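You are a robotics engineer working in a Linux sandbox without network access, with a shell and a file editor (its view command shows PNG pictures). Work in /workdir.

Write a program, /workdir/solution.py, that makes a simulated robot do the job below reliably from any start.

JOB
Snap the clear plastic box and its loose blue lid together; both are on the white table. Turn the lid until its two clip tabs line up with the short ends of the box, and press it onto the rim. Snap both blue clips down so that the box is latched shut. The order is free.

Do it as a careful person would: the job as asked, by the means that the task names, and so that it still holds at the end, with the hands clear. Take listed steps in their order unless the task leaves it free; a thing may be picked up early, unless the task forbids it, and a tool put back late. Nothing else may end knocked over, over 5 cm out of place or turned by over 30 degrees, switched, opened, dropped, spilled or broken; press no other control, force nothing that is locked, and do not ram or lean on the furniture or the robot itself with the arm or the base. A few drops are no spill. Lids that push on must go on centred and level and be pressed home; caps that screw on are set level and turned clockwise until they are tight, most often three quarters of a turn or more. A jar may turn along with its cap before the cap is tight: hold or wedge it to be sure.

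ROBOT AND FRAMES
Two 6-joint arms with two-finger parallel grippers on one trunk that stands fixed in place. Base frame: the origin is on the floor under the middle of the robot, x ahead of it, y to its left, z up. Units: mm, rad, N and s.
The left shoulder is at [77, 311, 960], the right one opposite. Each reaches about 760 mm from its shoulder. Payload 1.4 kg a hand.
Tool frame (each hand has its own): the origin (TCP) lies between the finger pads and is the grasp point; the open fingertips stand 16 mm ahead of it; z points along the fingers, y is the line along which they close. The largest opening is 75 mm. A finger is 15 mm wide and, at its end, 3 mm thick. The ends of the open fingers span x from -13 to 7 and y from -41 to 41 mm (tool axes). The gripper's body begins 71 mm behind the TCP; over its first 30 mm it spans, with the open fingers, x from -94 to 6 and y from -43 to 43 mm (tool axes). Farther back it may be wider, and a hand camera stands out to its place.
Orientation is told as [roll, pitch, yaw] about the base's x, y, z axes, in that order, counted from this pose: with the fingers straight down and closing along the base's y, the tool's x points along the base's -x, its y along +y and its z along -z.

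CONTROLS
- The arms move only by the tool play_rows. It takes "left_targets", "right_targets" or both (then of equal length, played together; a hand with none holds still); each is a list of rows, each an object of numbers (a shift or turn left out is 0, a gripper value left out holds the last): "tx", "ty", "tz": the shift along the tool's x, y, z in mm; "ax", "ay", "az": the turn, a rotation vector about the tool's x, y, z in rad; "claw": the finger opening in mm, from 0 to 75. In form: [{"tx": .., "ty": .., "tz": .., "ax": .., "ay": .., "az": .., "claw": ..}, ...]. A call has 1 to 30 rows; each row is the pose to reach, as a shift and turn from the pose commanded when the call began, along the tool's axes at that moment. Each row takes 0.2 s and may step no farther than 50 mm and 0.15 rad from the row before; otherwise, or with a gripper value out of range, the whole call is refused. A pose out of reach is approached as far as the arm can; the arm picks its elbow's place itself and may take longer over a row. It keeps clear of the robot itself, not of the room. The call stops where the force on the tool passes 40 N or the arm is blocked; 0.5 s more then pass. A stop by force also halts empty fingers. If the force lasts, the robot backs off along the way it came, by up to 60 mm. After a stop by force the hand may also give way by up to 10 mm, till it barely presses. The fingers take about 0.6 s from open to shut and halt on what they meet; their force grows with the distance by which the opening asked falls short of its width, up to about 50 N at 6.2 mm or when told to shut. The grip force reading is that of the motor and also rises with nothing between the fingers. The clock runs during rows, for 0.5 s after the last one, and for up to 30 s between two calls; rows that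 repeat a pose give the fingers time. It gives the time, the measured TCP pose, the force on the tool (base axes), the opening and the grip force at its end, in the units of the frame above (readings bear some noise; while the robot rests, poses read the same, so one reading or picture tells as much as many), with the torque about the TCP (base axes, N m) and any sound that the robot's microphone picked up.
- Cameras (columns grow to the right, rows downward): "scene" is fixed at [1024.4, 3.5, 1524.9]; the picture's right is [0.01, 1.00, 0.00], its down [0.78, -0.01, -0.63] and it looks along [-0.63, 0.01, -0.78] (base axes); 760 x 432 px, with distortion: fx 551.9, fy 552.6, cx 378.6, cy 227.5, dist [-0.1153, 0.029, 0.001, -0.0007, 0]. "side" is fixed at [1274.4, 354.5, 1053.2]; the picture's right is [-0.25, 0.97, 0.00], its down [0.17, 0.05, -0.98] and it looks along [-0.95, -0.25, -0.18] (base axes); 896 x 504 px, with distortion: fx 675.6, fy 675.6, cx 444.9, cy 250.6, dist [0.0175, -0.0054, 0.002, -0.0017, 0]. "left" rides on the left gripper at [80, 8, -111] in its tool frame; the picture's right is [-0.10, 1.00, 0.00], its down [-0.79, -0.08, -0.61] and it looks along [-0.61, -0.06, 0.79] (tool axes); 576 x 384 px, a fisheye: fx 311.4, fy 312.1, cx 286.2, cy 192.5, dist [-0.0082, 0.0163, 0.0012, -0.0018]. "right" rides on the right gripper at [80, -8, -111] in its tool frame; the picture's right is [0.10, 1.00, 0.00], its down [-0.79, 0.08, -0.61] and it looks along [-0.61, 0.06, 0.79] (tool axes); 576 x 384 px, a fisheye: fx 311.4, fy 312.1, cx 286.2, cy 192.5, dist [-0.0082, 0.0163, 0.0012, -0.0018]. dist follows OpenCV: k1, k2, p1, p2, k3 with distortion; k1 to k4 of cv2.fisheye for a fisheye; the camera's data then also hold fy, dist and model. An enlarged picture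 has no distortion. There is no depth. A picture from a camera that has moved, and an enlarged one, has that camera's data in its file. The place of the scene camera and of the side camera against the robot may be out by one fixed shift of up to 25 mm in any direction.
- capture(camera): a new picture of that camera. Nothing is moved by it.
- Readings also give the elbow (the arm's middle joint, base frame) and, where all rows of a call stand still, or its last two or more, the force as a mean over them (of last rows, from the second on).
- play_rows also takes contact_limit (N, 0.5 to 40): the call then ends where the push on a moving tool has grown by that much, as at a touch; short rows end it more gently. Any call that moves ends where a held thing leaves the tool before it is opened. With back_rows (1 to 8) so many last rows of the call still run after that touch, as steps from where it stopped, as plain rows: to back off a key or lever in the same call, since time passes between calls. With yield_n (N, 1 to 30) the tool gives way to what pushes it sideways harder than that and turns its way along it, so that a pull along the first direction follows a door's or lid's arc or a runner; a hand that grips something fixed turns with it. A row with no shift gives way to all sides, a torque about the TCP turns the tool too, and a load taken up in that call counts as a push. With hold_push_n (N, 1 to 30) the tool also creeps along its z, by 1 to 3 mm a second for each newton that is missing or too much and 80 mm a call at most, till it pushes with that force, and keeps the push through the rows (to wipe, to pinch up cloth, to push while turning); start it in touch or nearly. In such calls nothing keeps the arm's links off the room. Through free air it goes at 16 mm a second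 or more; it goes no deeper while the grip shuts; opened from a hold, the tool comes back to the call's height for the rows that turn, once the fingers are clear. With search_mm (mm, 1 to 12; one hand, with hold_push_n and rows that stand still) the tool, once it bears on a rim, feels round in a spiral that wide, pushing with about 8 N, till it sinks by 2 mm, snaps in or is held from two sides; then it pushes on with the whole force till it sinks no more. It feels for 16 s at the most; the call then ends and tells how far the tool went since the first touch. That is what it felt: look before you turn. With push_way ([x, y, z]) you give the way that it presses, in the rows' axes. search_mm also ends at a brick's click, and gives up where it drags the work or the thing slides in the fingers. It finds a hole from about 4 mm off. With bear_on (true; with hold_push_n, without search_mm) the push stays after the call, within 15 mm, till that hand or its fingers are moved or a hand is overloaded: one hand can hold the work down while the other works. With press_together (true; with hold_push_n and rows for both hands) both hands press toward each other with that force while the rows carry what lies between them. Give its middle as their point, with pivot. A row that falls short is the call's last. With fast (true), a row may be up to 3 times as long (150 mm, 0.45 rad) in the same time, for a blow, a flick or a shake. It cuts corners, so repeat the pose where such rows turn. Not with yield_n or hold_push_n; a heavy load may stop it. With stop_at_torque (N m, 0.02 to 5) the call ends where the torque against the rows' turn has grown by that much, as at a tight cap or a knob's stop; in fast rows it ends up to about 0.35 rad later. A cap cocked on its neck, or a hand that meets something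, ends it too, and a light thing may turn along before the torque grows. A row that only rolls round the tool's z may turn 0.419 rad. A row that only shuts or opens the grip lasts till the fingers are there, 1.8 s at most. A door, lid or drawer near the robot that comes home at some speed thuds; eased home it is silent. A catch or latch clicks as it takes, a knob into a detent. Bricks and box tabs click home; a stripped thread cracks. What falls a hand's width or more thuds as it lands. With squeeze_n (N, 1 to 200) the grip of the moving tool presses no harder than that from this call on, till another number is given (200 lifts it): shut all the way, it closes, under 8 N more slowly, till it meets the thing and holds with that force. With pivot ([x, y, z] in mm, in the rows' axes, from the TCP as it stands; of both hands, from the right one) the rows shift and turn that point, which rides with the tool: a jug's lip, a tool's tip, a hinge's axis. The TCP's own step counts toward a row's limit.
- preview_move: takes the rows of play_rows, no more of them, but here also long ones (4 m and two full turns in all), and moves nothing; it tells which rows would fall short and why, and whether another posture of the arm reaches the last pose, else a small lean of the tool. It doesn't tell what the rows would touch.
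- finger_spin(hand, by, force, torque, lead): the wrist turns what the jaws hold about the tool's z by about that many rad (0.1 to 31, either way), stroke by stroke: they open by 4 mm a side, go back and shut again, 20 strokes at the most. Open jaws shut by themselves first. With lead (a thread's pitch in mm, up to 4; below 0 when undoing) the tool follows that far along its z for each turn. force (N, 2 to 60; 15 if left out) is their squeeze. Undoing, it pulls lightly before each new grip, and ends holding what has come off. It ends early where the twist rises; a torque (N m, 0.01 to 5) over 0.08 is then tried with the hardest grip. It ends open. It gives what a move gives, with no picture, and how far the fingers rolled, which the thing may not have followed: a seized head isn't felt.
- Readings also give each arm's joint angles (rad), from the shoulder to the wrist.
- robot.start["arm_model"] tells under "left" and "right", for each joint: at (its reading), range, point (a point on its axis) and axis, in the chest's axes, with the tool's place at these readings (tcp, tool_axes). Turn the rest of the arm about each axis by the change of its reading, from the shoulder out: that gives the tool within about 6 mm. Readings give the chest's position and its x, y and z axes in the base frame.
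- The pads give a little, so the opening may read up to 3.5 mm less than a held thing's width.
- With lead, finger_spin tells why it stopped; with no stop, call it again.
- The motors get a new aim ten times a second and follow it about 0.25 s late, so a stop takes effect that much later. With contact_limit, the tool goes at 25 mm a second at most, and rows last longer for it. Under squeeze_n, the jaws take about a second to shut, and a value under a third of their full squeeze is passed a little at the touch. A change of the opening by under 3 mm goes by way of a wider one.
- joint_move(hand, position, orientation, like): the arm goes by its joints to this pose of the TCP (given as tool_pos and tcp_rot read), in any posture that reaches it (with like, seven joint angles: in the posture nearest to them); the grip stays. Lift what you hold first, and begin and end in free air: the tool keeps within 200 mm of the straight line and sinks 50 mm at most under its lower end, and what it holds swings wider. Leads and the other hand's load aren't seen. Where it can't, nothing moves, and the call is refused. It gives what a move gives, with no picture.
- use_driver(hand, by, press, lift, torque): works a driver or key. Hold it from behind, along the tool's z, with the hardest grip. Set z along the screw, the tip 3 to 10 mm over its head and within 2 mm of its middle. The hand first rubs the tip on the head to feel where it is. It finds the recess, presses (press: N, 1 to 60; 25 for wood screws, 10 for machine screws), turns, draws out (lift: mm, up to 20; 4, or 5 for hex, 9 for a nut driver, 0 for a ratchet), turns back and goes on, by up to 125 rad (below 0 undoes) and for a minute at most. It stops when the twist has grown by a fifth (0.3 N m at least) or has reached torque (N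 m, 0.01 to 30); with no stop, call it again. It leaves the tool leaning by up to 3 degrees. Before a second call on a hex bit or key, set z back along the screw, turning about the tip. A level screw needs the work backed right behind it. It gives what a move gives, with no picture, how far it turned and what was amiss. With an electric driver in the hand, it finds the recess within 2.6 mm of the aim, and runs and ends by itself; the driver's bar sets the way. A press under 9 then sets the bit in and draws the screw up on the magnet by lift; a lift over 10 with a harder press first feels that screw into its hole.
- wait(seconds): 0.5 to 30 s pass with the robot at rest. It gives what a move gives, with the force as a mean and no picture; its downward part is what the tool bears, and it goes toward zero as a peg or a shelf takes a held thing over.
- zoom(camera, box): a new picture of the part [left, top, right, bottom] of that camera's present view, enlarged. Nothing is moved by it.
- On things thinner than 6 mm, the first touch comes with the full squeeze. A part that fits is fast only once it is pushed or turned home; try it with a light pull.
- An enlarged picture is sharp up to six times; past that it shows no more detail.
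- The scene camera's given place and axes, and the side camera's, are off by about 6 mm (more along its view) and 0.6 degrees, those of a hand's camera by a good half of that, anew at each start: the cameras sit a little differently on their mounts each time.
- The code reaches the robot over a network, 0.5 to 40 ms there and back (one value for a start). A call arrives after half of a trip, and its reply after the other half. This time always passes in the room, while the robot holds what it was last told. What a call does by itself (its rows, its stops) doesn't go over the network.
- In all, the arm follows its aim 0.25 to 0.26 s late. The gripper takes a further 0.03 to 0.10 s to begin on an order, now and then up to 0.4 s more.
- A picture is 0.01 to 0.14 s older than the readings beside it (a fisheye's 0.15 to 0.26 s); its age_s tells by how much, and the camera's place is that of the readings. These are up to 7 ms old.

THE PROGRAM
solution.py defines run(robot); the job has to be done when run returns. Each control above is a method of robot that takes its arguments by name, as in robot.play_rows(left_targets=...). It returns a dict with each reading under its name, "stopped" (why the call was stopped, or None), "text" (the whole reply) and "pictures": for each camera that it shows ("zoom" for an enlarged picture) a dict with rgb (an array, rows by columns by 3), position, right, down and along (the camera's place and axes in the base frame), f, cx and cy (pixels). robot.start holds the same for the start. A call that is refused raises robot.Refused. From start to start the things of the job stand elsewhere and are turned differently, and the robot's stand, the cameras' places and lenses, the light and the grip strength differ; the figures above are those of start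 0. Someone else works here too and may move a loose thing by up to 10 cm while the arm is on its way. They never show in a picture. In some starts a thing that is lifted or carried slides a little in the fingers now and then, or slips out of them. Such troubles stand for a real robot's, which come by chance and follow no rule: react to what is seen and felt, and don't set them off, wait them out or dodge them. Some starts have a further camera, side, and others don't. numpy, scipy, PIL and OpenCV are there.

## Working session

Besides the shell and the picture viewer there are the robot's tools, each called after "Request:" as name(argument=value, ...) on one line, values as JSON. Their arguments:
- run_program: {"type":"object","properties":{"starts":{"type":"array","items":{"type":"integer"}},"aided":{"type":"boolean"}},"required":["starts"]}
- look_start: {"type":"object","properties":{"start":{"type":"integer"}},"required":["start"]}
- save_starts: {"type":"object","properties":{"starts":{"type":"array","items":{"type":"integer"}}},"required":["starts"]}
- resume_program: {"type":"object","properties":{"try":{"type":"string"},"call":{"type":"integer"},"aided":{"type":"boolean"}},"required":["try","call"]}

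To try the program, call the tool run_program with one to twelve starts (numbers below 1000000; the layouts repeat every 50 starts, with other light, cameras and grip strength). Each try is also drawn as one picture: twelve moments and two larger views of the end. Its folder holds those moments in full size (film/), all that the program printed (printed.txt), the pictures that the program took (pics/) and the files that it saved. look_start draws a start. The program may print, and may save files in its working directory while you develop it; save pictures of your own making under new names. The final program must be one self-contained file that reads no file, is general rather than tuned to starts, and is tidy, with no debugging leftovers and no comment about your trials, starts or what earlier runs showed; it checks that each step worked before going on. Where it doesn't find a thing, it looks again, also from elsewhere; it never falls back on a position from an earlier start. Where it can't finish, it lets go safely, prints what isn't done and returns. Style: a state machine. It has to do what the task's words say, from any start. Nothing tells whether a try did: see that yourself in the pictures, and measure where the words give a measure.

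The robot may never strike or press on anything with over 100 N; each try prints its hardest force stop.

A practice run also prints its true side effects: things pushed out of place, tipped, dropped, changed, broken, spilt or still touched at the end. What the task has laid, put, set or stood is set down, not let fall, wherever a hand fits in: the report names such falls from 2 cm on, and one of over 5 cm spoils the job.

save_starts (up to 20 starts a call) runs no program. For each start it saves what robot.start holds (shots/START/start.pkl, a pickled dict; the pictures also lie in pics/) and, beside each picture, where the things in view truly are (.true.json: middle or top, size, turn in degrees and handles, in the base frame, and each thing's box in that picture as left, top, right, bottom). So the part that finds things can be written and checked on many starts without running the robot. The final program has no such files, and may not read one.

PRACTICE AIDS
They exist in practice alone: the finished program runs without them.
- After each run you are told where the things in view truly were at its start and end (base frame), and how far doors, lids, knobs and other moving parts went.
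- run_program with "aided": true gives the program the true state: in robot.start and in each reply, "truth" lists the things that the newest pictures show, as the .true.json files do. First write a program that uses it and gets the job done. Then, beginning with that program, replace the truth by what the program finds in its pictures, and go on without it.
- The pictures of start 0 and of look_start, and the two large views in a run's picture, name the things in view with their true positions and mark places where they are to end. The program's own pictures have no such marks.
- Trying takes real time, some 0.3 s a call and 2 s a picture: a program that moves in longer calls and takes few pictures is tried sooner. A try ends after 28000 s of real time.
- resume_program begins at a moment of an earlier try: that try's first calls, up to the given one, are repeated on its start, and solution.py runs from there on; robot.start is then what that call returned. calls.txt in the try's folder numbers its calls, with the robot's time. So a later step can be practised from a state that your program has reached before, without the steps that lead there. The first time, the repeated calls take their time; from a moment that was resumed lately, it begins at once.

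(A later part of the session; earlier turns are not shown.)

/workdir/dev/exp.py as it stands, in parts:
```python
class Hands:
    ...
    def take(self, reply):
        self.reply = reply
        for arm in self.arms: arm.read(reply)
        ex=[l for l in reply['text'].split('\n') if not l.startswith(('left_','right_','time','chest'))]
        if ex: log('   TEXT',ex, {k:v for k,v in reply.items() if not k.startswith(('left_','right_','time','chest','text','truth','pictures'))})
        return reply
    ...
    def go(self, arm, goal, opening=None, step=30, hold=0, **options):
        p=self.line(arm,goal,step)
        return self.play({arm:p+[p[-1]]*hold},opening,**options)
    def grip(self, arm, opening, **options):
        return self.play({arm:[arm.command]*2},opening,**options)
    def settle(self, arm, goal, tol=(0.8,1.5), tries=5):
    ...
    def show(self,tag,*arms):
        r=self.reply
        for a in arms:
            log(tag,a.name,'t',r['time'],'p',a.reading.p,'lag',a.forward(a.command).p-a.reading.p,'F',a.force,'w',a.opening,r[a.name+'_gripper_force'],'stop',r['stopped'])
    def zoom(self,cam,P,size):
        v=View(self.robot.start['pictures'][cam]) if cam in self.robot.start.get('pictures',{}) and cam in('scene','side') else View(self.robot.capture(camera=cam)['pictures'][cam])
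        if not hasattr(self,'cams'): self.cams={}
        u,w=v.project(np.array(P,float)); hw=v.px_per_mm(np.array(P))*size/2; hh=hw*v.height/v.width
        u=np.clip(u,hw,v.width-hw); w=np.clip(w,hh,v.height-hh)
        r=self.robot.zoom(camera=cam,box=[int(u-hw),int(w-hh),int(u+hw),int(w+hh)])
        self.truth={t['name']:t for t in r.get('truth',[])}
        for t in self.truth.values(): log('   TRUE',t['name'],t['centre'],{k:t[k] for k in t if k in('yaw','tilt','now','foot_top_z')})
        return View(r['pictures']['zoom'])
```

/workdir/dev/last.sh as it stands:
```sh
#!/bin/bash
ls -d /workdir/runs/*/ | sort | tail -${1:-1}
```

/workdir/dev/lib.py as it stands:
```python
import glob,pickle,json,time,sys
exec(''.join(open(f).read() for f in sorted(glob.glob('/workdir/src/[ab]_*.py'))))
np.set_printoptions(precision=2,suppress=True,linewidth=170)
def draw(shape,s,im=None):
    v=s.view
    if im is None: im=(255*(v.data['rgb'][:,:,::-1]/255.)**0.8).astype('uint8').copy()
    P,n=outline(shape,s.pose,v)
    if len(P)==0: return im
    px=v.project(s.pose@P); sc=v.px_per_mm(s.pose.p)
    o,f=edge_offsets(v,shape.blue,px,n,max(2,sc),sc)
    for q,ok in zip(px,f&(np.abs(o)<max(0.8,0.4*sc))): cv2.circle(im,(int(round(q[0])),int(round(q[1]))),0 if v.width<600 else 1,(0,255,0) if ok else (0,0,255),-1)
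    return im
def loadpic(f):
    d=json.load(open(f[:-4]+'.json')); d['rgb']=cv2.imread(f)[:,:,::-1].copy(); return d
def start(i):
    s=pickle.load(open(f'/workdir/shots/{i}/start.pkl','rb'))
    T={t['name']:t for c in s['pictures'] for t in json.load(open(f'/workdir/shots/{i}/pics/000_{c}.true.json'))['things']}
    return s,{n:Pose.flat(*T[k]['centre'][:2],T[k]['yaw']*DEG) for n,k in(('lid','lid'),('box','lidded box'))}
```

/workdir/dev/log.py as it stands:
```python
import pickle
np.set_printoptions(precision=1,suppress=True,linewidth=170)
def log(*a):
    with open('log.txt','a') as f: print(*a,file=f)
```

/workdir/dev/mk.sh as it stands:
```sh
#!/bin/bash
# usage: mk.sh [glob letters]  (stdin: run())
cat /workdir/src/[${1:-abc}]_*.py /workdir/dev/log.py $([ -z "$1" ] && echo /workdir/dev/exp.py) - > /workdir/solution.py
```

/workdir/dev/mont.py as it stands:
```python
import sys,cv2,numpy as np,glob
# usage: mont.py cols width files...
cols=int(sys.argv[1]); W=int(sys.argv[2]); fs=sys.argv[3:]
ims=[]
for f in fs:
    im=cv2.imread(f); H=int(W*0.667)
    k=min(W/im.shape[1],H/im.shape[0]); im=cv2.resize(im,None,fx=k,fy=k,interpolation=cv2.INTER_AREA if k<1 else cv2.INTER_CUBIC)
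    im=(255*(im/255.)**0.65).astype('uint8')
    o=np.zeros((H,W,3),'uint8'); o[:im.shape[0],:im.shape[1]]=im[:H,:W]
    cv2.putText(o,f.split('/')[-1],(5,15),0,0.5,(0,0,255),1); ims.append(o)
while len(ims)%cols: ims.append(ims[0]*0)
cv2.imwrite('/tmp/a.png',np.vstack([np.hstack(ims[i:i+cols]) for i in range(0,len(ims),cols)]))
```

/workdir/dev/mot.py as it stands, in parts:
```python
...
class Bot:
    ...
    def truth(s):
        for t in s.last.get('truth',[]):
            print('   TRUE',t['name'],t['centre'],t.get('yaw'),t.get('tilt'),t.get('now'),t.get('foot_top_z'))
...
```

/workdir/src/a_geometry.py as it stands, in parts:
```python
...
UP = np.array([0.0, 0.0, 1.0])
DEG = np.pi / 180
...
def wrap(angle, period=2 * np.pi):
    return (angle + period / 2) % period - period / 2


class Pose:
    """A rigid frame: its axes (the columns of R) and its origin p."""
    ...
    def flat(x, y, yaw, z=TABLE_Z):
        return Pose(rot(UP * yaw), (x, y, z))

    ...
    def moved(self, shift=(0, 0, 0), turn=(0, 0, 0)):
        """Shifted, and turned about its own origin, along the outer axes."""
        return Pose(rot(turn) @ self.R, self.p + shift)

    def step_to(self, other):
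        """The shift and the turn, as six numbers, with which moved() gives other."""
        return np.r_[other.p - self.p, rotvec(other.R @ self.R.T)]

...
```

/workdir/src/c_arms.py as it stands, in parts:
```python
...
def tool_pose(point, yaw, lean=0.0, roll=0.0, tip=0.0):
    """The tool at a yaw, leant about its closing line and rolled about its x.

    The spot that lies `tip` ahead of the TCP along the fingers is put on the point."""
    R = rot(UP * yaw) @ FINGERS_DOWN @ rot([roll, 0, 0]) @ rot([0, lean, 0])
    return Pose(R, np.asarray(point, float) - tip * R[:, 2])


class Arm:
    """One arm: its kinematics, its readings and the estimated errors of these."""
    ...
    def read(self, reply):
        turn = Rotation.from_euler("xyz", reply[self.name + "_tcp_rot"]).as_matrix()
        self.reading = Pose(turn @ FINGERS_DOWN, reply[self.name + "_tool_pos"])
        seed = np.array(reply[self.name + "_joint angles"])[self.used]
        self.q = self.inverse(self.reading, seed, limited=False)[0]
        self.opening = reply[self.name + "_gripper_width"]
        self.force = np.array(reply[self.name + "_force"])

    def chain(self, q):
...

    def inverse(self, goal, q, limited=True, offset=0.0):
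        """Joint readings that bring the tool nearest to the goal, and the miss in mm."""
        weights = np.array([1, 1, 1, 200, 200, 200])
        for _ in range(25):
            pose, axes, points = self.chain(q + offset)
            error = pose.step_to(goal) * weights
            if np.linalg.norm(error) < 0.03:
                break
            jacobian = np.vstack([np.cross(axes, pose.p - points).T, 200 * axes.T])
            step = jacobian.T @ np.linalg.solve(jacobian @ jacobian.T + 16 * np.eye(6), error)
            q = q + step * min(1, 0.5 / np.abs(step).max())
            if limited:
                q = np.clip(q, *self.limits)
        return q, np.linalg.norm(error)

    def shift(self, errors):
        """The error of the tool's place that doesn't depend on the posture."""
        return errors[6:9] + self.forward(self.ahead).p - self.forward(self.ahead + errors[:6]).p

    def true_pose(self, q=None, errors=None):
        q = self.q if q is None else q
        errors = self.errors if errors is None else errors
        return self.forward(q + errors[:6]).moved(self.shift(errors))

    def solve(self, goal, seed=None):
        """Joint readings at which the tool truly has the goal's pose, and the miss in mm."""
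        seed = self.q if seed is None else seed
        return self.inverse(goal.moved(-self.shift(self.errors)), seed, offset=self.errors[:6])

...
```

Request:
run_program(starts=[2], aided=true)

```text
start 2: the program crashed; ended at 0 s after 1 calls; force stops 0; side effects: none; picture: runs/011_start2/film.png
truly, at the start (base frame, mm): lidded box middle [457.0, 96.0, 780.0], turned -92.0 degrees; right lid clip middle [570.0, -144.0, 775.0], turned to 98.6 degrees (shut 0.0, open 100.0); left lid clip middle [570.0, 43.0, 775.0], turned to 98.6 degrees (shut 0.0, open 100.0); lid middle [570.0, -50.0, 758.0], turned -90.0 degrees
truly, at the end (base frame, mm): lidded box middle [457.0, 96.0, 780.0], turned -92.0 degrees; right lid clip middle [570.0, -144.0, 775.0], turned to 98.6 degrees (shut 0.0, open 100.0); left lid clip middle [570.0, 43.0, 775.0], turned to 98.6 degrees (shut 0.0, open 100.0); lid middle [570.0, -50.0, 758.0], turned -90.0 degrees
truly, parts that move: right lid clip turns from 0 (shut) to 100 (open) degrees: 98.6 at the start, 98.6 to 98.6 on the way, 98.6 at the end; left lid clip turns from 0 (shut) to 100 (open) degrees: 98.6 at the start, 98.6 to 98.6 on the way, 98.6 at the end
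Traceback (most recent call last):
  File "solution.py", line 514, in run
    h.go(R,g.moved([0,0,30]),34); h.go(R,g); h.settle(R,g); h.show('above',R)
    ~~~~^^^^^^^^^^^^^^^^^^^^^^^^
  File "solution.py", line 485, in go
    return self.play({arm:p+[p[-1]]*hold},opening,**options)
           ~~~~~~~~~^^^^^^^^^^^^^^^^^^^^^^^^^^^^^^^^^^^^^^^^
  File "solution.py", line 471, in play
    self.take(self.robot.play_rows(**{a.name+'_targets':a.rows(p,op(a)) for a,p in part.items()},**options))
              ~~~~~~~~~~~~~~~~~~~~^^^^^^^^^^^^^^^^^^^^^^^^^^^^^^^^^^^^^^^^^^^^^^^^^^^^^^^^^^^^^^^^^^^^^^^^^
Refused: row 14 steps farther than a row can; nothing moved
```

```bash
cd /workdir && cat runs/011_start2/log.txt; dev/mk.sh <<'EOF'
def run(robot):
    h=Hands(robot); R=h.right
    lid=Pose.flat(570,-50,90*DEG); box=Pose.flat(457,96,88*DEG)
    g=tool_pose([570-42,-50,795],90*DEG,-15*DEG,tip=15)
    h.go(R,g.moved([-60,-30,50]),34); h.go(R,g); h.settle(R,g); h.show('above',R)
    h.zoom('scene',[540,-50,780],250); h.zoom('side',[540,-50,780],250)
    robot.capture(camera='right')
EOF
python3 - <<'EOF'
exec(open('/workdir/dev/lib.py').read()); exec(open('/workdir/src/c_arms.py').read())
s,T=start(2); a=Arm('right',s)
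for z in (795,760,840):
  for l in(-8,-15,-20,-25):
    print(z,l,a.solve(tool_pose([528,-50,z],90*DEG,l*DEG,tip=15))[1],a.solve(tool_pose([415,96,z+60],90*DEG,l*DEG,tip=15))[1])
EOF
```

```text
MISS right 39.38343660119044
795 -8 124.31485891957236 65.07741491872112
795 -15 0.0018907741634791274 42.709072959583175
795 -20 0.017980555367935594 0.000563363413969744
795 -25 0.009234294328538374 0.009377474149539856
760 -8 44.12611582380929 60.28287564368386
760 -15 0.0005152530672963274 0.003475759814615623
760 -20 0.01193874313328307 0.016552303093838632
760 -25 0.007491163898708683 0.006691578034091673
840 -8 41.0056554206643 208.45471756168774
840 -15 55.54332295730586 155.22659744586372
840 -20 0.0024026756433805194 29.680743146258454
840 -25 0.022866653793256107 0.0004899146871445783
```

```bash
cd /workdir && dev/mk.sh <<'EOF'
def run(robot):
    h=Hands(robot); R=h.right
    g=tool_pose([570-42,-50,790],90*DEG,-21*DEG,tip=15)
    h.go(R,g.moved([-60,-30,50]),34); h.go(R,g); h.settle(R,g); h.show('above',R)
    h.zoom('scene',[540,-50,780],250); h.zoom('side',[540,-50,780],250)
    robot.capture(camera='right')
EOF
```

```text
(no output)
```

Request:
run_program(starts=[2], aided=true)

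```text
start 2: the program ran to its end; ended at 6 s after 6 calls; force stops 0; side effects: none; picture: runs/012_start2/film.png
truly, at the start (base frame, mm): lidded box middle [457.0, 96.0, 780.0], turned -92.0 degrees; right lid clip middle [570.0, -144.0, 775.0], turned to 98.6 degrees (shut 0.0, open 100.0); left lid clip middle [570.0, 43.0, 775.0], turned to 98.6 degrees (shut 0.0, open 100.0); lid middle [570.0, -50.0, 758.0], turned -90.0 degrees
truly, at the end (base frame, mm): lidded box middle [457.0, 96.0, 780.0], turned -92.0 degrees; right lid clip middle [570.0, -144.0, 775.0], turned to 98.6 degrees (shut 0.0, open 100.0); left lid clip middle [570.0, 43.0, 775.0], turned to 98.6 degrees (shut 0.0, open 100.0); lid middle [570.0, -50.0, 758.0], turned -90.0 degrees; black phone middle [894.0, 19.0, 754.0], turned 82.0 degrees; blue phone middle [903.0, -70.0, 754.0], turned 94.0 degrees; power bank middle [887.0, -178.0, 757.0], turned 88.0 degrees
truly, parts that move: right lid clip turns from 0 (shut) to 100 (open) degrees: 98.6 at the start, 98.6 to 98.6 on the way, 98.6 at the end; left lid clip turns from 0 (shut) to 100 (open) degrees: 98.6 at the start, 98.6 to 98.6 on the way, 98.6 at the end
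```

```bash
cd /workdir && d=$(dev/last.sh); cat $d/log.txt $d/calls.txt; ls $d/pics; python3 dev/mont.py 2 700 $(ls $d/pics/*.png | tail -3)
```

```text
   TEXT ["right joints allow a turn about the tool's z of: [3.316, -0.873]"] {'stopped': None, "right joints allow a turn about the tool's z of": [3.316, -0.873]}
   TEXT ["right joints allow a turn about the tool's z of: [0.698, -0.873]"] {'stopped': None, "right joints allow a turn about the tool's z of": [0.698, -0.873]}
   TEXT ["right joints allow a turn about the tool's z of: [0.524, -0.873]"] {'stopped': None, "right joints allow a turn about the tool's z of": [0.524, -0.873]}
settled 1 [-0.5 -0.  -0.7]
above right t 5.7 p [527.5 -55.4 803.3] lag [-1.1  0.6 -4.1] F [-6.8 -2.4 -0.2] w 33.8 0.1 stop None
   TRUE lidded box [457.0, 96.0, 780.0] {'yaw': -92.0, 'tilt': 0, 'foot_top_z': [750.0, 811.0]}
   TRUE right lid clip [570.0, -144.0, 775.0] {'now': 98.6}
   TRUE left lid clip [570.0, 43.0, 775.0] {'now': 98.6}
   TRUE lid [570.0, -50.0, 758.0] {'yaw': -90.0, 'tilt': 0, 'foot_top_z': [750.0, 767.0]}
   TRUE black phone [894.0, 19.0, 754.0] {'yaw': 82.0, 'tilt': 90, 'foot_top_z': [750.0, 759.0]}
   TRUE blue phone [903.0, -70.0, 754.0] {'yaw': 94.0, 'tilt': 90, 'foot_top_z': [750.0, 759.0]}
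   TRUE power bank [887.0, -178.0, 757.0] {'yaw': 88.0, 'tilt': 90, 'foot_top_z': [750.0, 765.0]}
   TRUE lidded box [457.0, 96.0, 780.0] {'yaw': -92.0, 'tilt': 0, 'foot_top_z': [750.0, 811.0]}
   TRUE right lid clip [570.0, -144.0, 775.0] {'now': 98.6}
   TRUE left lid clip [570.0, 43.0, 775.0] {'now': 98.6}
   TRUE lid [570.0, -50.0, 758.0] {'yaw': -90.0, 'tilt': 0, 'foot_top_z': [750.0, 767.0]}
   TRUE black phone [894.0, 19.0, 754.0] {'yaw': 82.0, 'tilt': 90, 'foot_top_z': [750.0, 759.0]}
   TRUE blue phone [903.0, -70.0, 754.0] {'yaw': 94.0, 'tilt': 90, 'foot_top_z': [750.0, 759.0]}
   TRUE power bank [887.0, -178.0, 757.0] {'yaw': 88.0, 'tilt': 90, 'foot_top_z': [750.0, 765.0]}
1 3.7 s play_rows
2 4.8 s play_rows
3 5.7 s play_rows
4 5.8 s zoom
5 5.9 s zoom
6 5.9 s capture
000_left.json
000_left.png
000_right.json
000_right.png
000_scene.json
000_scene.png
000_side.json
000_side.png
005_zoom.json
005_zoom.png
006_zoom.json
006_zoom.png
007_right.json
007_right.png
```

View /tmp/a.png

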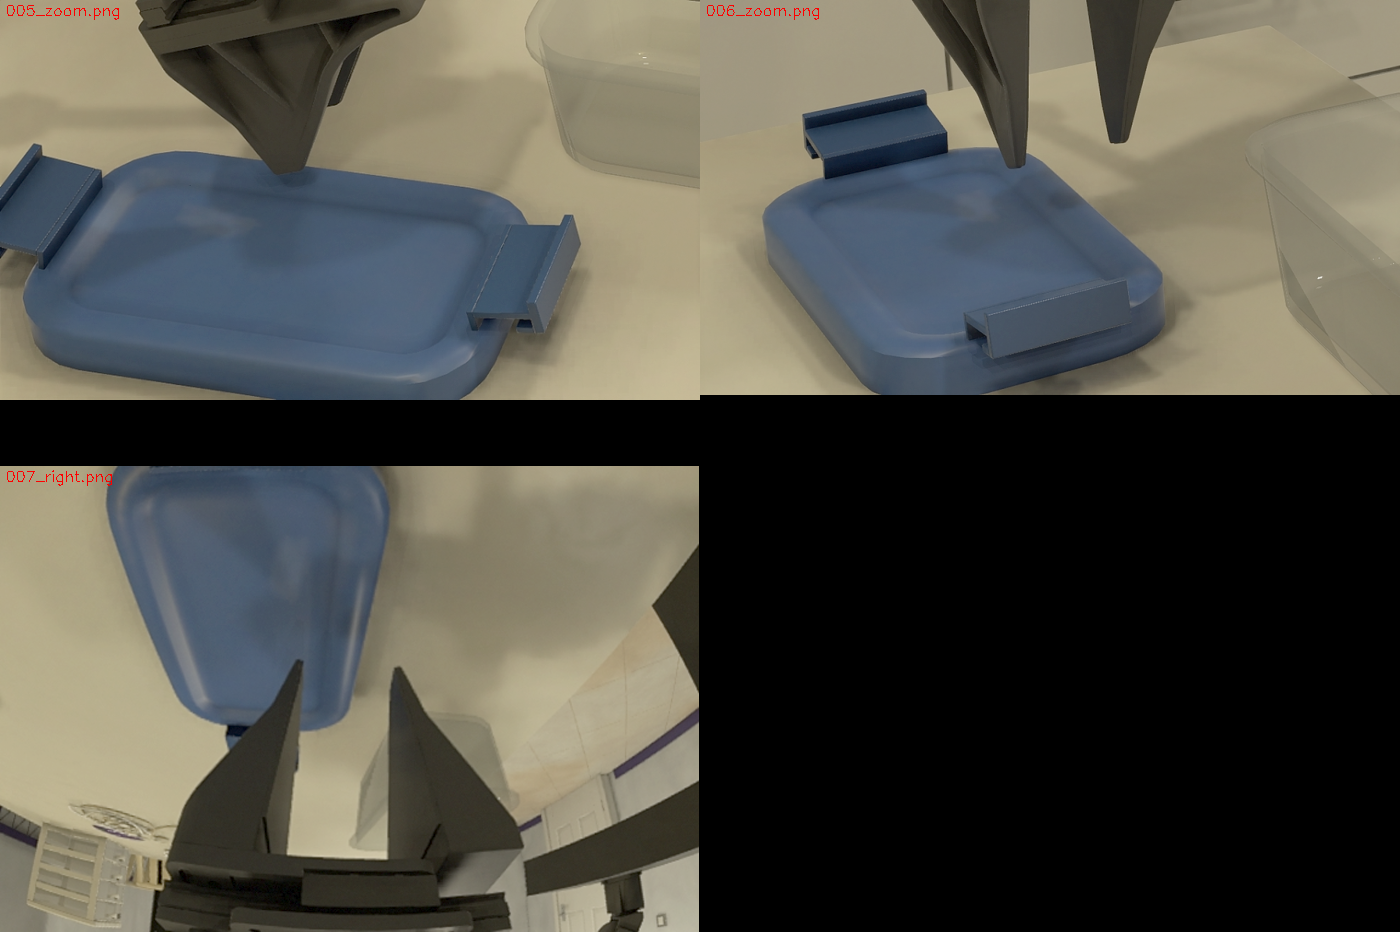

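```bash
cd /workdir && sed -i "s/if not l.startswith(('left_','right_','time','chest'))\]/if not l.startswith(('left_','right_','time','chest')) and 'joints allow' not in l]/; s/if not k.startswith(('left_','right_','time'/if not k.startswith(('left','right','time'/; s/for t in self.truth.values(): log/for t in self.truth.values():\n            if 'lid' in t['name']: log/" dev/exp.py && cat >> dev/exp.py <<'EOF'
def pick_and_set(robot,h,off=(0,0)):
    R=h.right
    g=tool_pose([570-42,-50,790],90*DEG,-21*DEG,tip=15)
    h.go(R,g.moved([-60,-30,50]),34); h.go(R,g); h.settle(R,g)
    h.go(R,g.moved([0,0,-38]),step=6); h.show('down',R)
    h.grip(R,0); h.show('shut',R)
    h.go(R,g.moved([0,-10,20]),step=10); h.go(R,g.moved([-30,-30,60]),step=20); 
    g2=tool_pose([457-42,96,835],88*DEG,-21*DEG,tip=15)
    h.go(R,g2); h.settle(R,g2); h.show('over',R)
    for k in range(2):
        h.zoom('scene',[457,96,810],250)
        d=np.array(h.truth['lidded box']['centre'])-h.truth['lid']['centre']+np.r_[off,0]
        g2=g2.moved([d[0],d[1],0],UP*DEG*wrap(h.truth['lidded box']['yaw']-h.truth['lid']['yaw'],180)); h.settle(R,g2)
    return g2
EOF
dev/mk.sh <<'EOF'
def run(robot):
    h=Hands(robot); R=h.right
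    g=pick_and_set(robot,h)
    h.zoom('side',[457,96,810],250); robot.capture(camera='right')
    for dz in (-15,-25,-35):
        h.go(R,g.moved([0,0,dz]),step=4); h.show('dz %d'%dz,R); h.zoom('side',[457,96,810],250)
    h.grip(R,30); h.show('open',R);  h.zoom('side',[457,96,810],250)
    h.go(R,g.moved([0,0,10])); h.zoom('side',[457,96,810],250); h.zoom('scene',[457,96,810],250)
EOF
```

```text
(no output)
```

Request:
run_program(starts=[2], aided=true)

```text
start 2: the program ran to its end; ended at 31 s after 34 calls; force stops 0; side effects: none; picture: runs/013_start2/film.png
truly, at the start (base frame, mm): lidded box middle [457.0, 96.0, 780.0], turned -92.0 degrees; right lid clip middle [570.0, -144.0, 775.0], turned to 98.6 degrees (shut 0.0, open 100.0); left lid clip middle [570.0, 43.0, 775.0], turned to 98.6 degrees (shut 0.0, open 100.0); lid middle [570.0, -50.0, 758.0], turned -90.0 degrees
truly, at the end (base frame, mm): lidded box middle [454.0, 94.0, 780.0], turned -90.0 degrees; right lid clip middle [453.0, 3.0, 839.0], turned to 98.4 degrees (shut 0.0, open 100.0); left lid clip middle [454.0, 190.0, 825.0], turned to 98.4 degrees (shut 0.0, open 100.0); lid middle [454.0, 95.0, 815.0], turned -90.0 degrees
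truly, parts that move: right lid clip turns from 0 (shut) to 100 (open) degrees: 98.6 at the start, 98.4 to 98.6 on the way, 98.4 at the end; left lid clip turns from 0 (shut) to 100 (open) degrees: 98.6 at the start, 98.4 to 98.6 on the way, 98.4 at the end
```

```bash
cd /workdir && d=$(dev/last.sh); grep -v clip $d/log.txt; python3 dev/mont.py 3 560 $(ls $d/pics/*.png | tail -9)
```

```text
settled 1 [ 0.4 -0.2  0.6]
down right t 7.8 p [532.4 -53.6 781.4] lag [ -4.4  -1.8 -15.4] F [-1.6  0.5  5.2] w 33.7 0.2 stop None
shut right t 8.9 p [535.8 -51.6 782.4] lag [ -7.8  -3.8 -16.4] F [5.4 1.6 4.6] w 10.8 52.9 stop None
settled 1 [0.4 0.1 0.7]
over right t 14.7 p [415.2  90.7 849.7] lag [-0.5  1.4 -4.2] F [-4.3 -3.8  0. ] w 10.8 53.1 stop None
   TRUE lidded box [457.0, 96.0, 780.0] {'yaw': -92.0, 'tilt': 0, 'foot_top_z': [750.0, 811.0]}
   TRUE lid [462.0, 90.0, 821.0] {'yaw': -92.0, 'tilt': 2, 'foot_top_z': [810.0, 833.0]}
settled 4 [ 0.1 -1.3  0.1]
   TRUE lidded box [455.0, 94.0, 780.0] {'yaw': -91.0, 'tilt': 0, 'foot_top_z': [750.0, 811.0]}
   TRUE lid [456.0, 96.0, 820.0] {'yaw': -92.0, 'tilt': 2, 'foot_top_z': [808.0, 833.0]}
settled 4 [-0.6  0.6 -3.5]
   TRUE lidded box [453.0, 93.0, 781.0] {'yaw': -90.0, 'tilt': 0, 'foot_top_z': [750.0, 811.0]}
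   TRUE lid [454.0, 96.0, 817.0] {'yaw': -90.0, 'tilt': 2, 'foot_top_z': [805.0, 829.0]}
dz -15 right t 25.6 p [408.7  95.  843.7] lag [ 0.1 -0.4 -9.7] F [5.8 6.1 5.7] w 10.8 53.3 stop None
   TRUE lidded box [454.0, 93.0, 780.0] {'yaw': -90.0, 'tilt': 0, 'foot_top_z': [750.0, 811.0]}
   TRUE lid [454.0, 96.0, 816.0] {'yaw': -90.0, 'tilt': 3, 'foot_top_z': [804.0, 829.0]}
dz -25 right t 26.8 p [409.5  94.5 842.3] lag [ -0.7   0.1 -18.3] F [7.6 7.7 7. ] w 10.8 52.7 stop None
   TRUE lidded box [454.0, 93.0, 780.0] {'yaw': -90.0, 'tilt': 0, 'foot_top_z': [750.0, 811.0]}
   TRUE lid [454.0, 96.0, 815.0] {'yaw': -90.0, 'tilt': 4, 'foot_top_z': [801.0, 830.0]}
dz -35 right t 28.0 p [409.4  95.  841.2] lag [ -0.6  -0.4 -27.2] F [5.5 6.2 9.3] w 10.8 53.6 stop None
   TRUE lidded box [454.0, 93.0, 780.0] {'yaw': -90.0, 'tilt': 0, 'foot_top_z': [750.0, 811.0]}
   TRUE lid [455.0, 96.0, 815.0] {'yaw': -90.0, 'tilt': 4, 'foot_top_z': [800.0, 830.0]}
open right t 30.1 p [407.7  94.5 843.2] lag [  1.1   0.1 -29.2] F [-3.4 -4.5  0.6] w 29.9 0.0 stop None
   TRUE lidded box [454.0, 94.0, 780.0] {'yaw': -90.0, 'tilt': 0, 'foot_top_z': [750.0, 811.0]}
   TRUE lid [454.0, 95.0, 815.0] {'yaw': -90.0, 'tilt': 4, 'foot_top_z': [800.0, 830.0]}
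   TRUE lidded box [454.0, 94.0, 780.0] {'yaw': -90.0, 'tilt': 0, 'foot_top_z': [750.0, 811.0]}
   TRUE lid [454.0, 95.0, 815.0] {'yaw': -90.0, 'tilt': 4, 'foot_top_z': [800.0, 830.0]}
   TRUE lidded box [454.0, 94.0, 780.0] {'yaw': -90.0, 'tilt': 0, 'foot_top_z': [750.0, 811.0]}
   TRUE lid [454.0, 95.0, 815.0] {'yaw': -90.0, 'tilt': 4, 'foot_top_z': [800.0, 830.0]}
```

View /tmp/a.png

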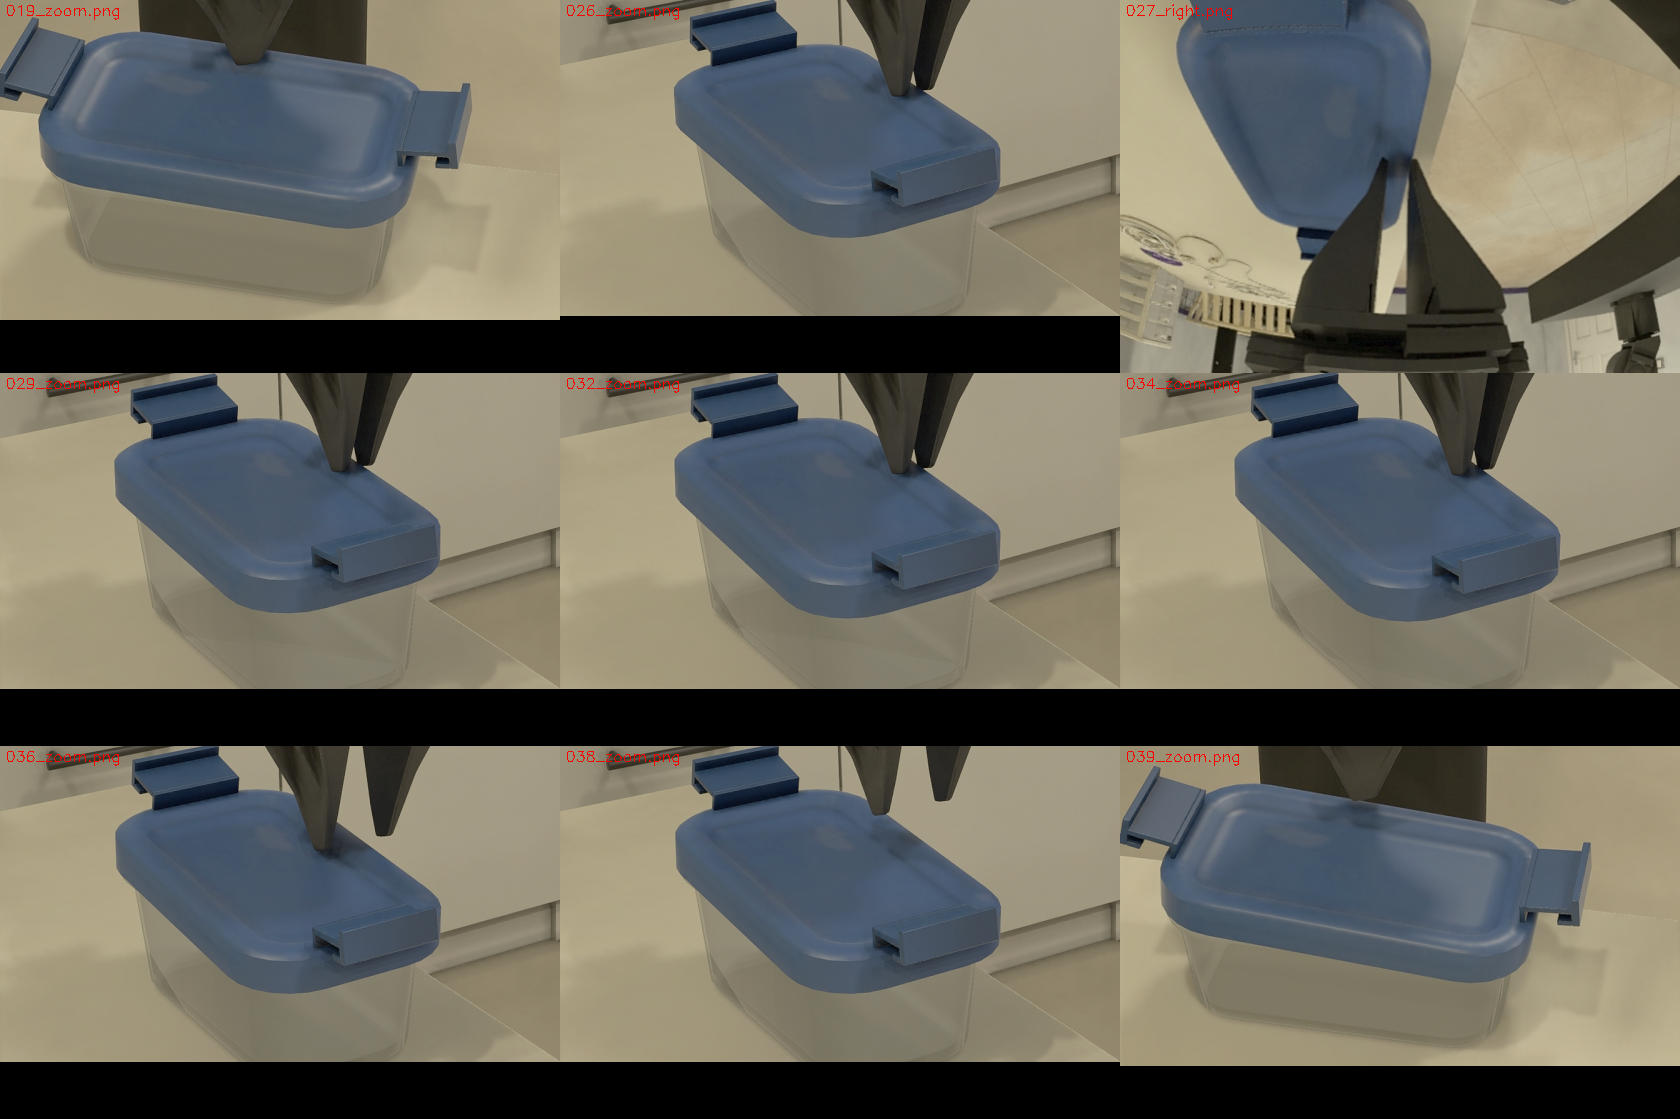

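```bash
cd /workdir && cat > /tmp/pre.py <<'EOF'
def resumed(robot):
    s=pickle.load(open('/workdir/shots/2/start.pkl','rb'))
    if 'arm_model' not in robot.start:
        keep=robot.start
        class P: pass
        p=P(); p.start={**s,**{k:v for k,v in keep.items() if k not in('pictures',)}}
        for n in('play_rows','capture','zoom','wait','joint_move'): setattr(p,n,getattr(robot,n))
        return p
    return robot
EOF
cat /tmp/pre.py >> dev/exp.py; cat runs/013_start2/calls.txt | tail -5
dev/mk.sh <<'EOF'
def run(robot):
    log(list(robot.start.keys()))
    robot=resumed(robot)
    h=Hands(robot); R=h.right; log(R.reading.p)
    g=tool_pose([454,95-50,835],90*DEG,-15*DEG,tip=15)
    h.go(R,R.true_pose().moved([0,0,15]),0); h.go(R,g); h.settle(R,g)
    for dz in (-25,-40,-60,-80,-100):
        h.go(R,g.moved([0,0,dz]),step=5); h.show('dz %d'%dz,R); h.zoom('side',[457,96,810],250)
    h.go(R,g.moved([0,0,10])); h.zoom('side',[457,96,810],250); h.zoom('scene',[457,96,810],250)
EOF
```

```text
30 30.1 s play_rows
31 30.1 s zoom
32 31.1 s play_rows
33 31.1 s zoom
34 31.2 s zoom
```

Request:
resume_program(try="013_start2", call=32, aided=true)

```text
start 2: the program ran to its end; ended at 48 s after 27 calls; force stops 0; side effects: none; picture: runs/014_start2/film.png
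truly, at the start (base frame, mm): lidded box middle [457.0, 96.0, 780.0], turned -92.0 degrees; right lid clip middle [570.0, -144.0, 775.0], turned to 98.6 degrees (shut 0.0, open 100.0); left lid clip middle [570.0, 43.0, 775.0], turned to 98.6 degrees (shut 0.0, open 100.0); lid middle [570.0, -50.0, 758.0], turned -90.0 degrees
truly, at the end (base frame, mm): lidded box middle [456.0, 95.0, 780.0], turned -90.0 degrees; right lid clip middle [457.0, 6.0, 839.0], turned to 98.3 degrees (shut 0.0, open 100.0); left lid clip middle [457.0, 193.0, 824.0], turned to 97.7 degrees (shut 0.0, open 100.0); lid middle [457.0, 98.0, 815.0], turned -90.0 degrees; black phone middle [894.0, 19.0, 754.0], turned 82.0 degrees
truly, parts that move: right lid clip turns from 0 (shut) to 100 (open) degrees: 98.6 at the start, 98.3 to 98.6 on the way, 98.3 at the end; left lid clip turns from 0 (shut) to 100 (open) degrees: 98.6 at the start, 97.7 to 98.6 on the way, 97.7 at the end
```

```bash
cd /workdir && d=$(dev/last.sh); grep -v clip $d/log.txt; python3 dev/mont.py 3 560 $(ls $d/pics/*.png | tail -6)
```

```text
['stopped', 'text', 'time', 'left_tool_pos', 'left_tcp_rot', 'left_force', 'left_wrist_torque', 'left_gripper_width', 'left_gripper_force', 'left_joint angles', 'left_elbow', 'right_tool_pos', 'right_tcp_rot', 'right_force', 'right_wrist_torque', 'right_gripper_width', 'right_gripper_force', 'right_joint angles', 'right_elbow', "right joints allow a turn about the tool's z of", 'chest position', 'chest axes', 'truth', 'pictures', 'arm_model']
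[407.3  95.1 859.7]
settled 4 [2.  1.2 7. ]
dz -25 right t 40.3 p [455.2  41.2 843.5] lag [ -1.2  -0.1 -19. ] F [-10.7  -8.    3.2] w 0.0 40.7 stop None
   TRUE lidded box [454.0, 94.0, 780.0] {'yaw': -90.0, 'tilt': 0, 'foot_top_z': [750.0, 811.0]}
   TRUE lid [454.0, 95.0, 815.0] {'yaw': -90.0, 'tilt': 3, 'foot_top_z': [802.0, 829.0]}
dz -40 right t 41.7 p [455.7  40.6 842. ] lag [ -1.7   0.5 -32.5] F [ 3.5  3.2 12.2] w 0.0 40.6 stop None
   TRUE lidded box [454.0, 94.0, 780.0] {'yaw': -90.0, 'tilt': 0, 'foot_top_z': [750.0, 811.0]}
   TRUE lid [455.0, 95.0, 819.0] {'yaw': -90.0, 'tilt': 0, 'foot_top_z': [810.0, 827.0]}
dz -60 right t 43.4 p [456.   41.3 841. ] lag [ -2.   -0.2 -51.5] F [-3.  -2.2 15.4] w 0.0 40.7 stop None
   TRUE lidded box [455.0, 94.0, 780.0] {'yaw': -90.0, 'tilt': 0, 'foot_top_z': [750.0, 811.0]}
   TRUE lid [455.0, 96.0, 819.0] {'yaw': -90.0, 'tilt': 0, 'foot_top_z': [810.0, 827.0]}
dz -80 right t 45.0 p [457.   42.3 839.9] lag [ -3.   -1.2 -70.4] F [ 0.4 -0.8 21.8] w 0.0 40.3 stop None
   TRUE lidded box [455.0, 94.0, 780.0] {'yaw': -90.0, 'tilt': 0, 'foot_top_z': [750.0, 811.0]}
   TRUE lid [456.0, 96.0, 819.0] {'yaw': -90.0, 'tilt': 0, 'foot_top_z': [810.0, 827.0]}
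dz -100 right t 46.7 p [458.5  42.5 838.9] lag [ -4.5  -1.4 -89.4] F [-3.1 -2.9 26.9] w 0.0 40.6 stop None
   TRUE lidded box [456.0, 95.0, 780.0] {'yaw': -90.0, 'tilt': 0, 'foot_top_z': [750.0, 811.0]}
   TRUE lid [457.0, 97.0, 819.0] {'yaw': -90.0, 'tilt': 0, 'foot_top_z': [810.0, 827.0]}
   TRUE lidded box [456.0, 95.0, 780.0] {'yaw': -90.0, 'tilt': 0, 'foot_top_z': [750.0, 811.0]}
   TRUE lid [457.0, 98.0, 815.0] {'yaw': -90.0, 'tilt': 4, 'foot_top_z': [800.0, 830.0]}
   TRUE lidded box [456.0, 95.0, 780.0] {'yaw': -90.0, 'tilt': 0, 'foot_top_z': [750.0, 811.0]}
   TRUE lid [457.0, 98.0, 815.0] {'yaw': -90.0, 'tilt': 4, 'foot_top_z': [800.0, 830.0]}
```

```bash
cd /workdir && python3 - <<'EOF'
s=open('/workdir/dev/exp.py').read(); s=s[:s.index('def resumed')]; open('/workdir/dev/exp.py','w').write(s)
EOF
dev/mk.sh <<'EOF'
def run(robot):
    h=Hands(robot); R=h.right; log(R.reading.p)
    g=tool_pose([452,95+40,835],90*DEG,-25*DEG,tip=15)
    h.go(R,R.true_pose().moved([0,0,15]),0); h.go(R,g); 
    g=g.moved([0,0,-28])
    h.go(R,g,step=5); h.show('down',R); h.zoom('side',[457,96,810],250)
    for dy in (-4,-8,-12,-16):
        h.go(R,g.moved([0,dy,0]),step=2); h.show('dy %d'%dy,R); h.zoom('side',[457,96,810],250)
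    h.go(R,g.moved([0,-16,30])); h.zoom('side',[457,96,810],250)
EOF
```

```text
(no output)
```

Request:
resume_program(try="013_start2", call=32, aided=true)

```text
start 2: the program crashed; ended at 32 s after 2 calls; force stops 0; side effects: none; picture: runs/015_start2/film.png
truly, at the start (base frame, mm): lidded box middle [457.0, 96.0, 780.0], turned -92.0 degrees; right lid clip middle [570.0, -144.0, 775.0], turned to 98.6 degrees (shut 0.0, open 100.0); left lid clip middle [570.0, 43.0, 775.0], turned to 98.6 degrees (shut 0.0, open 100.0); lid middle [570.0, -50.0, 758.0], turned -90.0 degrees
truly, at the end (base frame, mm): lidded box middle [454.0, 94.0, 780.0], turned -90.0 degrees; right lid clip middle [453.0, 3.0, 839.0], turned to 98.4 degrees (shut 0.0, open 100.0); left lid clip middle [455.0, 190.0, 825.0], turned to 98.4 degrees (shut 0.0, open 100.0); lid middle [454.0, 96.0, 815.0], turned -90.0 degrees
truly, parts that move: right lid clip turns from 0 (shut) to 100 (open) degrees: 98.6 at the start, 98.4 to 98.6 on the way, 98.4 at the end; left lid clip turns from 0 (shut) to 100 (open) degrees: 98.6 at the start, 98.4 to 98.6 on the way, 98.4 at the end
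Traceback (most recent call last):
  File "solution.py", line 528, in run
    h.go(R,R.true_pose().moved([0,0,15]),0); h.go(R,g);
                                             ~~~~^^^^^
  File "solution.py", line 485, in go
    return self.play({arm:p+[p[-1]]*hold},opening,**options)
           ~~~~~~~~~^^^^^^^^^^^^^^^^^^^^^^^^^^^^^^^^^^^^^^^^
  File "solution.py", line 471, in play
    self.take(self.robot.play_rows(**{a.name+'_targets':a.rows(p,op(a)) for a,p in part.items()},**options))
              ~~~~~~~~~~~~~~~~~~~~^^^^^^^^^^^^^^^^^^^^^^^^^^^^^^^^^^^^^^^^^^^^^^^^^^^^^^^^^^^^^^^^^^^^^^^^^
Refused: row 2 steps farther than a row can; nothing moved
```

```bash
cd /workdir && d=$(dev/last.sh); grep -v clip $d/log.txt; python3 dev/mont.py 3 560 $(ls $d/pics/*.png | tail -6)
```

```text
[407.3  95.1 859.7]
MISS right 107.19481307302773ls: cannot access '/workdir/runs/015_start2//pics/*.png': No such file or directory
Traceback (most recent call last):
  File "/workdir/dev/mont.py", line 12, in <module>
    cv2.imwrite('/tmp/a.png',np.vstack([np.hstack(ims[i:i+cols]) for i in range(0,len(ims),cols)]))
                             ~~~~~~~~~^^^^^^^^^^^^^^^^^^^^^^^^^^^^^^^^^^^^^^^^^^^^^^^^^^^^^^^^^^^^
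ValueError: need at least one array to concatenate
```

```bash
cd /workdir && python3 - <<'EOF'
s=open('src/c_arms.py').read()
a=s.index("    def inverse("); b=s.index("    def shift(")
s=s[:a]+'''    def inverse(self, goal, q, limited=True, offset=0.0):
        """Joint readings that bring the tool nearest to the goal, and the miss in mm."""
        weights = np.array([1, 1, 1, 200, 200, 200])
        low, high = self.limits if limited else (-np.inf, np.inf)
        best, miss, damping = q, np.inf, 16.0
        for _ in range(30):
            pose, axes, points = self.chain(q + offset)
            trial = pose.step_to(goal) * weights
            gain = miss - np.linalg.norm(trial)
            if gain > 0:
                best, error, miss, damping = q, trial, np.linalg.norm(trial), max(damping / 4, 4)
                jacobian = np.vstack([np.cross(axes, pose.p - points).T, 200 * axes.T])
                wish = jacobian.T @ error
                jacobian *= ~((q <= low) & (wish < 0) | (q >= high) & (wish > 0))
            else:
                damping *= 16
            if miss < 0.03 or abs(gain) < 0.002 * miss < np.inf:
                break
            step = jacobian.T @ np.linalg.solve(jacobian @ jacobian.T + damping * np.eye(6), error)
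            q = np.clip(best + step * min(1, 0.5 / max(np.abs(step).max(), 1e-9)), low, high)
        return best, miss

'''+s[b:]
open('src/c_arms.py','w').write(s)
EOF
python3 - <<'EOF'
exec(open('/workdir/dev/lib.py').read()); exec(open('/workdir/src/c_arms.py').read())
s,T=start(2); a=Arm('right',s); l=Arm('left',s)
t=time.time()
for z in (795,840):
  for le in(-8,-15,-20,-25):
    print(z,le,a.solve(tool_pose([528,-50,z],90*DEG,le*DEG,tip=15))[1],a.solve(tool_pose([415,96,z+60],90*DEG,le*DEG,tip=15))[1])
print(time.time()-t)
for yaw in (0,-45,-90,-135,45,90):
  print(yaw,[round(l.solve(tool_pose([452,135,z],yaw*DEG,le*DEG,tip=15))[1]) for z in (835,880) for le in (0,-10,-20)])
print(l.limits, a.limits)
EOF
dev/mk.sh <<'EOF'
def run(robot):
    h=Hands(robot); R=h.right; L=h.left
    h.go(R,R.true_pose().moved([-40,-120,15]),0)
    g=tool_pose([452,95+40,835],-90*DEG,-10*DEG,tip=15)
    h.go(L,g.moved([0,0,30]),0); h.go(L,g); h.zoom('side',[457,96,810],250)
    g=g.moved([0,0,-30])
    h.go(L,g,step=5); h.show('down',L); h.zoom('side',[457,96,810],250)
    for dy in (-4,-8,-12,-16):
        h.go(L,g.moved([0,dy,0]),step=2); h.show('dy %d'%dy,L); h.zoom('side',[457,96,810],250)
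    h.go(L,g.moved([0,-16,40])); h.zoom('side',[457,96,810],250)
EOF
```

```text
795 -8 5.173088656448602 16.469702385276154
795 -15 0.0003556012711023523 1.73946626383009
795 -20 0.011614775396552965 0.02915585535210427
795 -25 0.005569789204865953 0.005914359511910513
840 -8 11.625569039227619 26.230763662084435
840 -15 2.3824054339908742 11.58403494288546
840 -20 0.0004868538539834632 1.18070199565112
840 -25 0.015419300163769181 0.026147690791031266
0.1328258514404297
0 [0, 0, 0, 0, 0, 0]
-45 [0, 0, 0, 0, 0, 0]
-90 [0, 0, 0, 0, 0, 0]
-135 [0, 0, 3, 0, 0, 3]
45 [0, 0, 0, 0, 0, 0]
90 [0, 0, 4, 0, 0, 4]
[[-2.53 -1.49  0.38 -1.49  0.08 -2.01]
 [ 2.97  2.01  2.7   1.49  3.06  2.01]] [[-2.53 -1.49  0.38 -1.49  0.08 -2.01]
 [ 2.97  2.01  2.7   1.49  3.06  2.01]]
```

Request:
resume_program(try="013_start2", call=32, aided=true)

```text
start 2: the program ran to its end; ended at 44 s after 23 calls; force stops 0; side effects: none; picture: runs/016_start2/film.png
truly, at the start (base frame, mm): lidded box middle [457.0, 96.0, 780.0], turned -92.0 degrees; right lid clip middle [570.0, -144.0, 775.0], turned to 98.6 degrees (shut 0.0, open 100.0); left lid clip middle [570.0, 43.0, 775.0], turned to 98.6 degrees (shut 0.0, open 100.0); lid middle [570.0, -50.0, 758.0], turned -90.0 degrees
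truly, at the end (base frame, mm): lidded box middle [455.0, 85.0, 780.0], turned -91.0 degrees; right lid clip middle [454.0, -6.0, 839.0], turned to 98.3 degrees (shut 0.0, open 100.0); left lid clip middle [456.0, 181.0, 825.0], turned to 98.3 degrees (shut 0.0, open 100.0); lid middle [455.0, 86.0, 815.0], turned -91.0 degrees
truly, parts that move: right lid clip turns from 0 (shut) to 100 (open) degrees: 98.6 at the start, 98.3 to 98.6 on the way, 98.3 at the end; left lid clip turns from 0 (shut) to 100 (open) degrees: 98.6 at the start, 98.3 to 98.6 on the way, 98.3 at the end
```

```bash
cd /workdir && d=$(dev/last.sh); grep -v clip $d/log.txt; python3 dev/mont.py 3 560 $(ls $d/pics/*.png | tail -6)
```

```text
   TRUE lidded box [454.0, 94.0, 780.0] {'yaw': -90.0, 'tilt': 0, 'foot_top_z': [750.0, 811.0]}
   TRUE lid [454.0, 96.0, 815.0] {'yaw': -90.0, 'tilt': 4, 'foot_top_z': [800.0, 830.0]}
down left t 38.9 p [454.6 138.5 831.5] lag [ -2.6  -0.9 -11.7] F [ 3.  -0.7  4.9] w 0.0 35.4 stop None
   TRUE lidded box [454.0, 94.0, 780.0] {'yaw': -90.0, 'tilt': 0, 'foot_top_z': [750.0, 811.0]}
   TRUE lid [454.0, 96.0, 815.0] {'yaw': -90.0, 'tilt': 4, 'foot_top_z': [800.0, 830.0]}
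dy -4 left t 40.1 p [454.7 137.9 831.6] lag [ -2.7  -4.3 -11.8] F [-3.4  3.   3.6] w 0.0 35.8 stop None
   TRUE lidded box [454.0, 94.0, 780.0] {'yaw': -90.0, 'tilt': 0, 'foot_top_z': [750.0, 811.0]}
   TRUE lid [454.0, 95.0, 815.0] {'yaw': -90.0, 'tilt': 4, 'foot_top_z': [800.0, 830.0]}
dy -8 left t 41.2 p [454.7 137.  831.6] lag [ -2.7  -7.4 -11.8] F [-4.2  3.7  3.6] w 0.0 35.0 stop None
   TRUE lidded box [454.0, 93.0, 780.0] {'yaw': -90.0, 'tilt': 0, 'foot_top_z': [750.0, 811.0]}
   TRUE lid [454.0, 95.0, 815.0] {'yaw': -90.0, 'tilt': 4, 'foot_top_z': [800.0, 830.0]}
dy -12 left t 42.2 p [455.  132.8 831.8] lag [ -3.   -7.2 -12. ] F [-5.   3.2  3.9] w 0.0 35.3 stop None
   TRUE lidded box [455.0, 89.0, 780.0] {'yaw': -90.0, 'tilt': 0, 'foot_top_z': [750.0, 811.0]}
   TRUE lid [454.0, 91.0, 815.0] {'yaw': -90.0, 'tilt': 4, 'foot_top_z': [800.0, 830.0]}
dy -16 left t 43.4 p [456.1 128.4 831.5] lag [ -4.1  -6.8 -11.7] F [-8.3  5.4  3.6] w 0.0 35.1 stop None
   TRUE lidded box [455.0, 85.0, 780.0] {'yaw': -91.0, 'tilt': 0, 'foot_top_z': [750.0, 811.0]}
   TRUE lid [455.0, 86.0, 815.0] {'yaw': -91.0, 'tilt': 4, 'foot_top_z': [800.0, 830.0]}
   TRUE lidded box [455.0, 85.0, 780.0] {'yaw': -91.0, 'tilt': 0, 'foot_top_z': [750.0, 811.0]}
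   TRUE lid [455.0, 86.0, 815.0] {'yaw': -91.0, 'tilt': 4, 'foot_top_z': [800.0, 830.0]}
```

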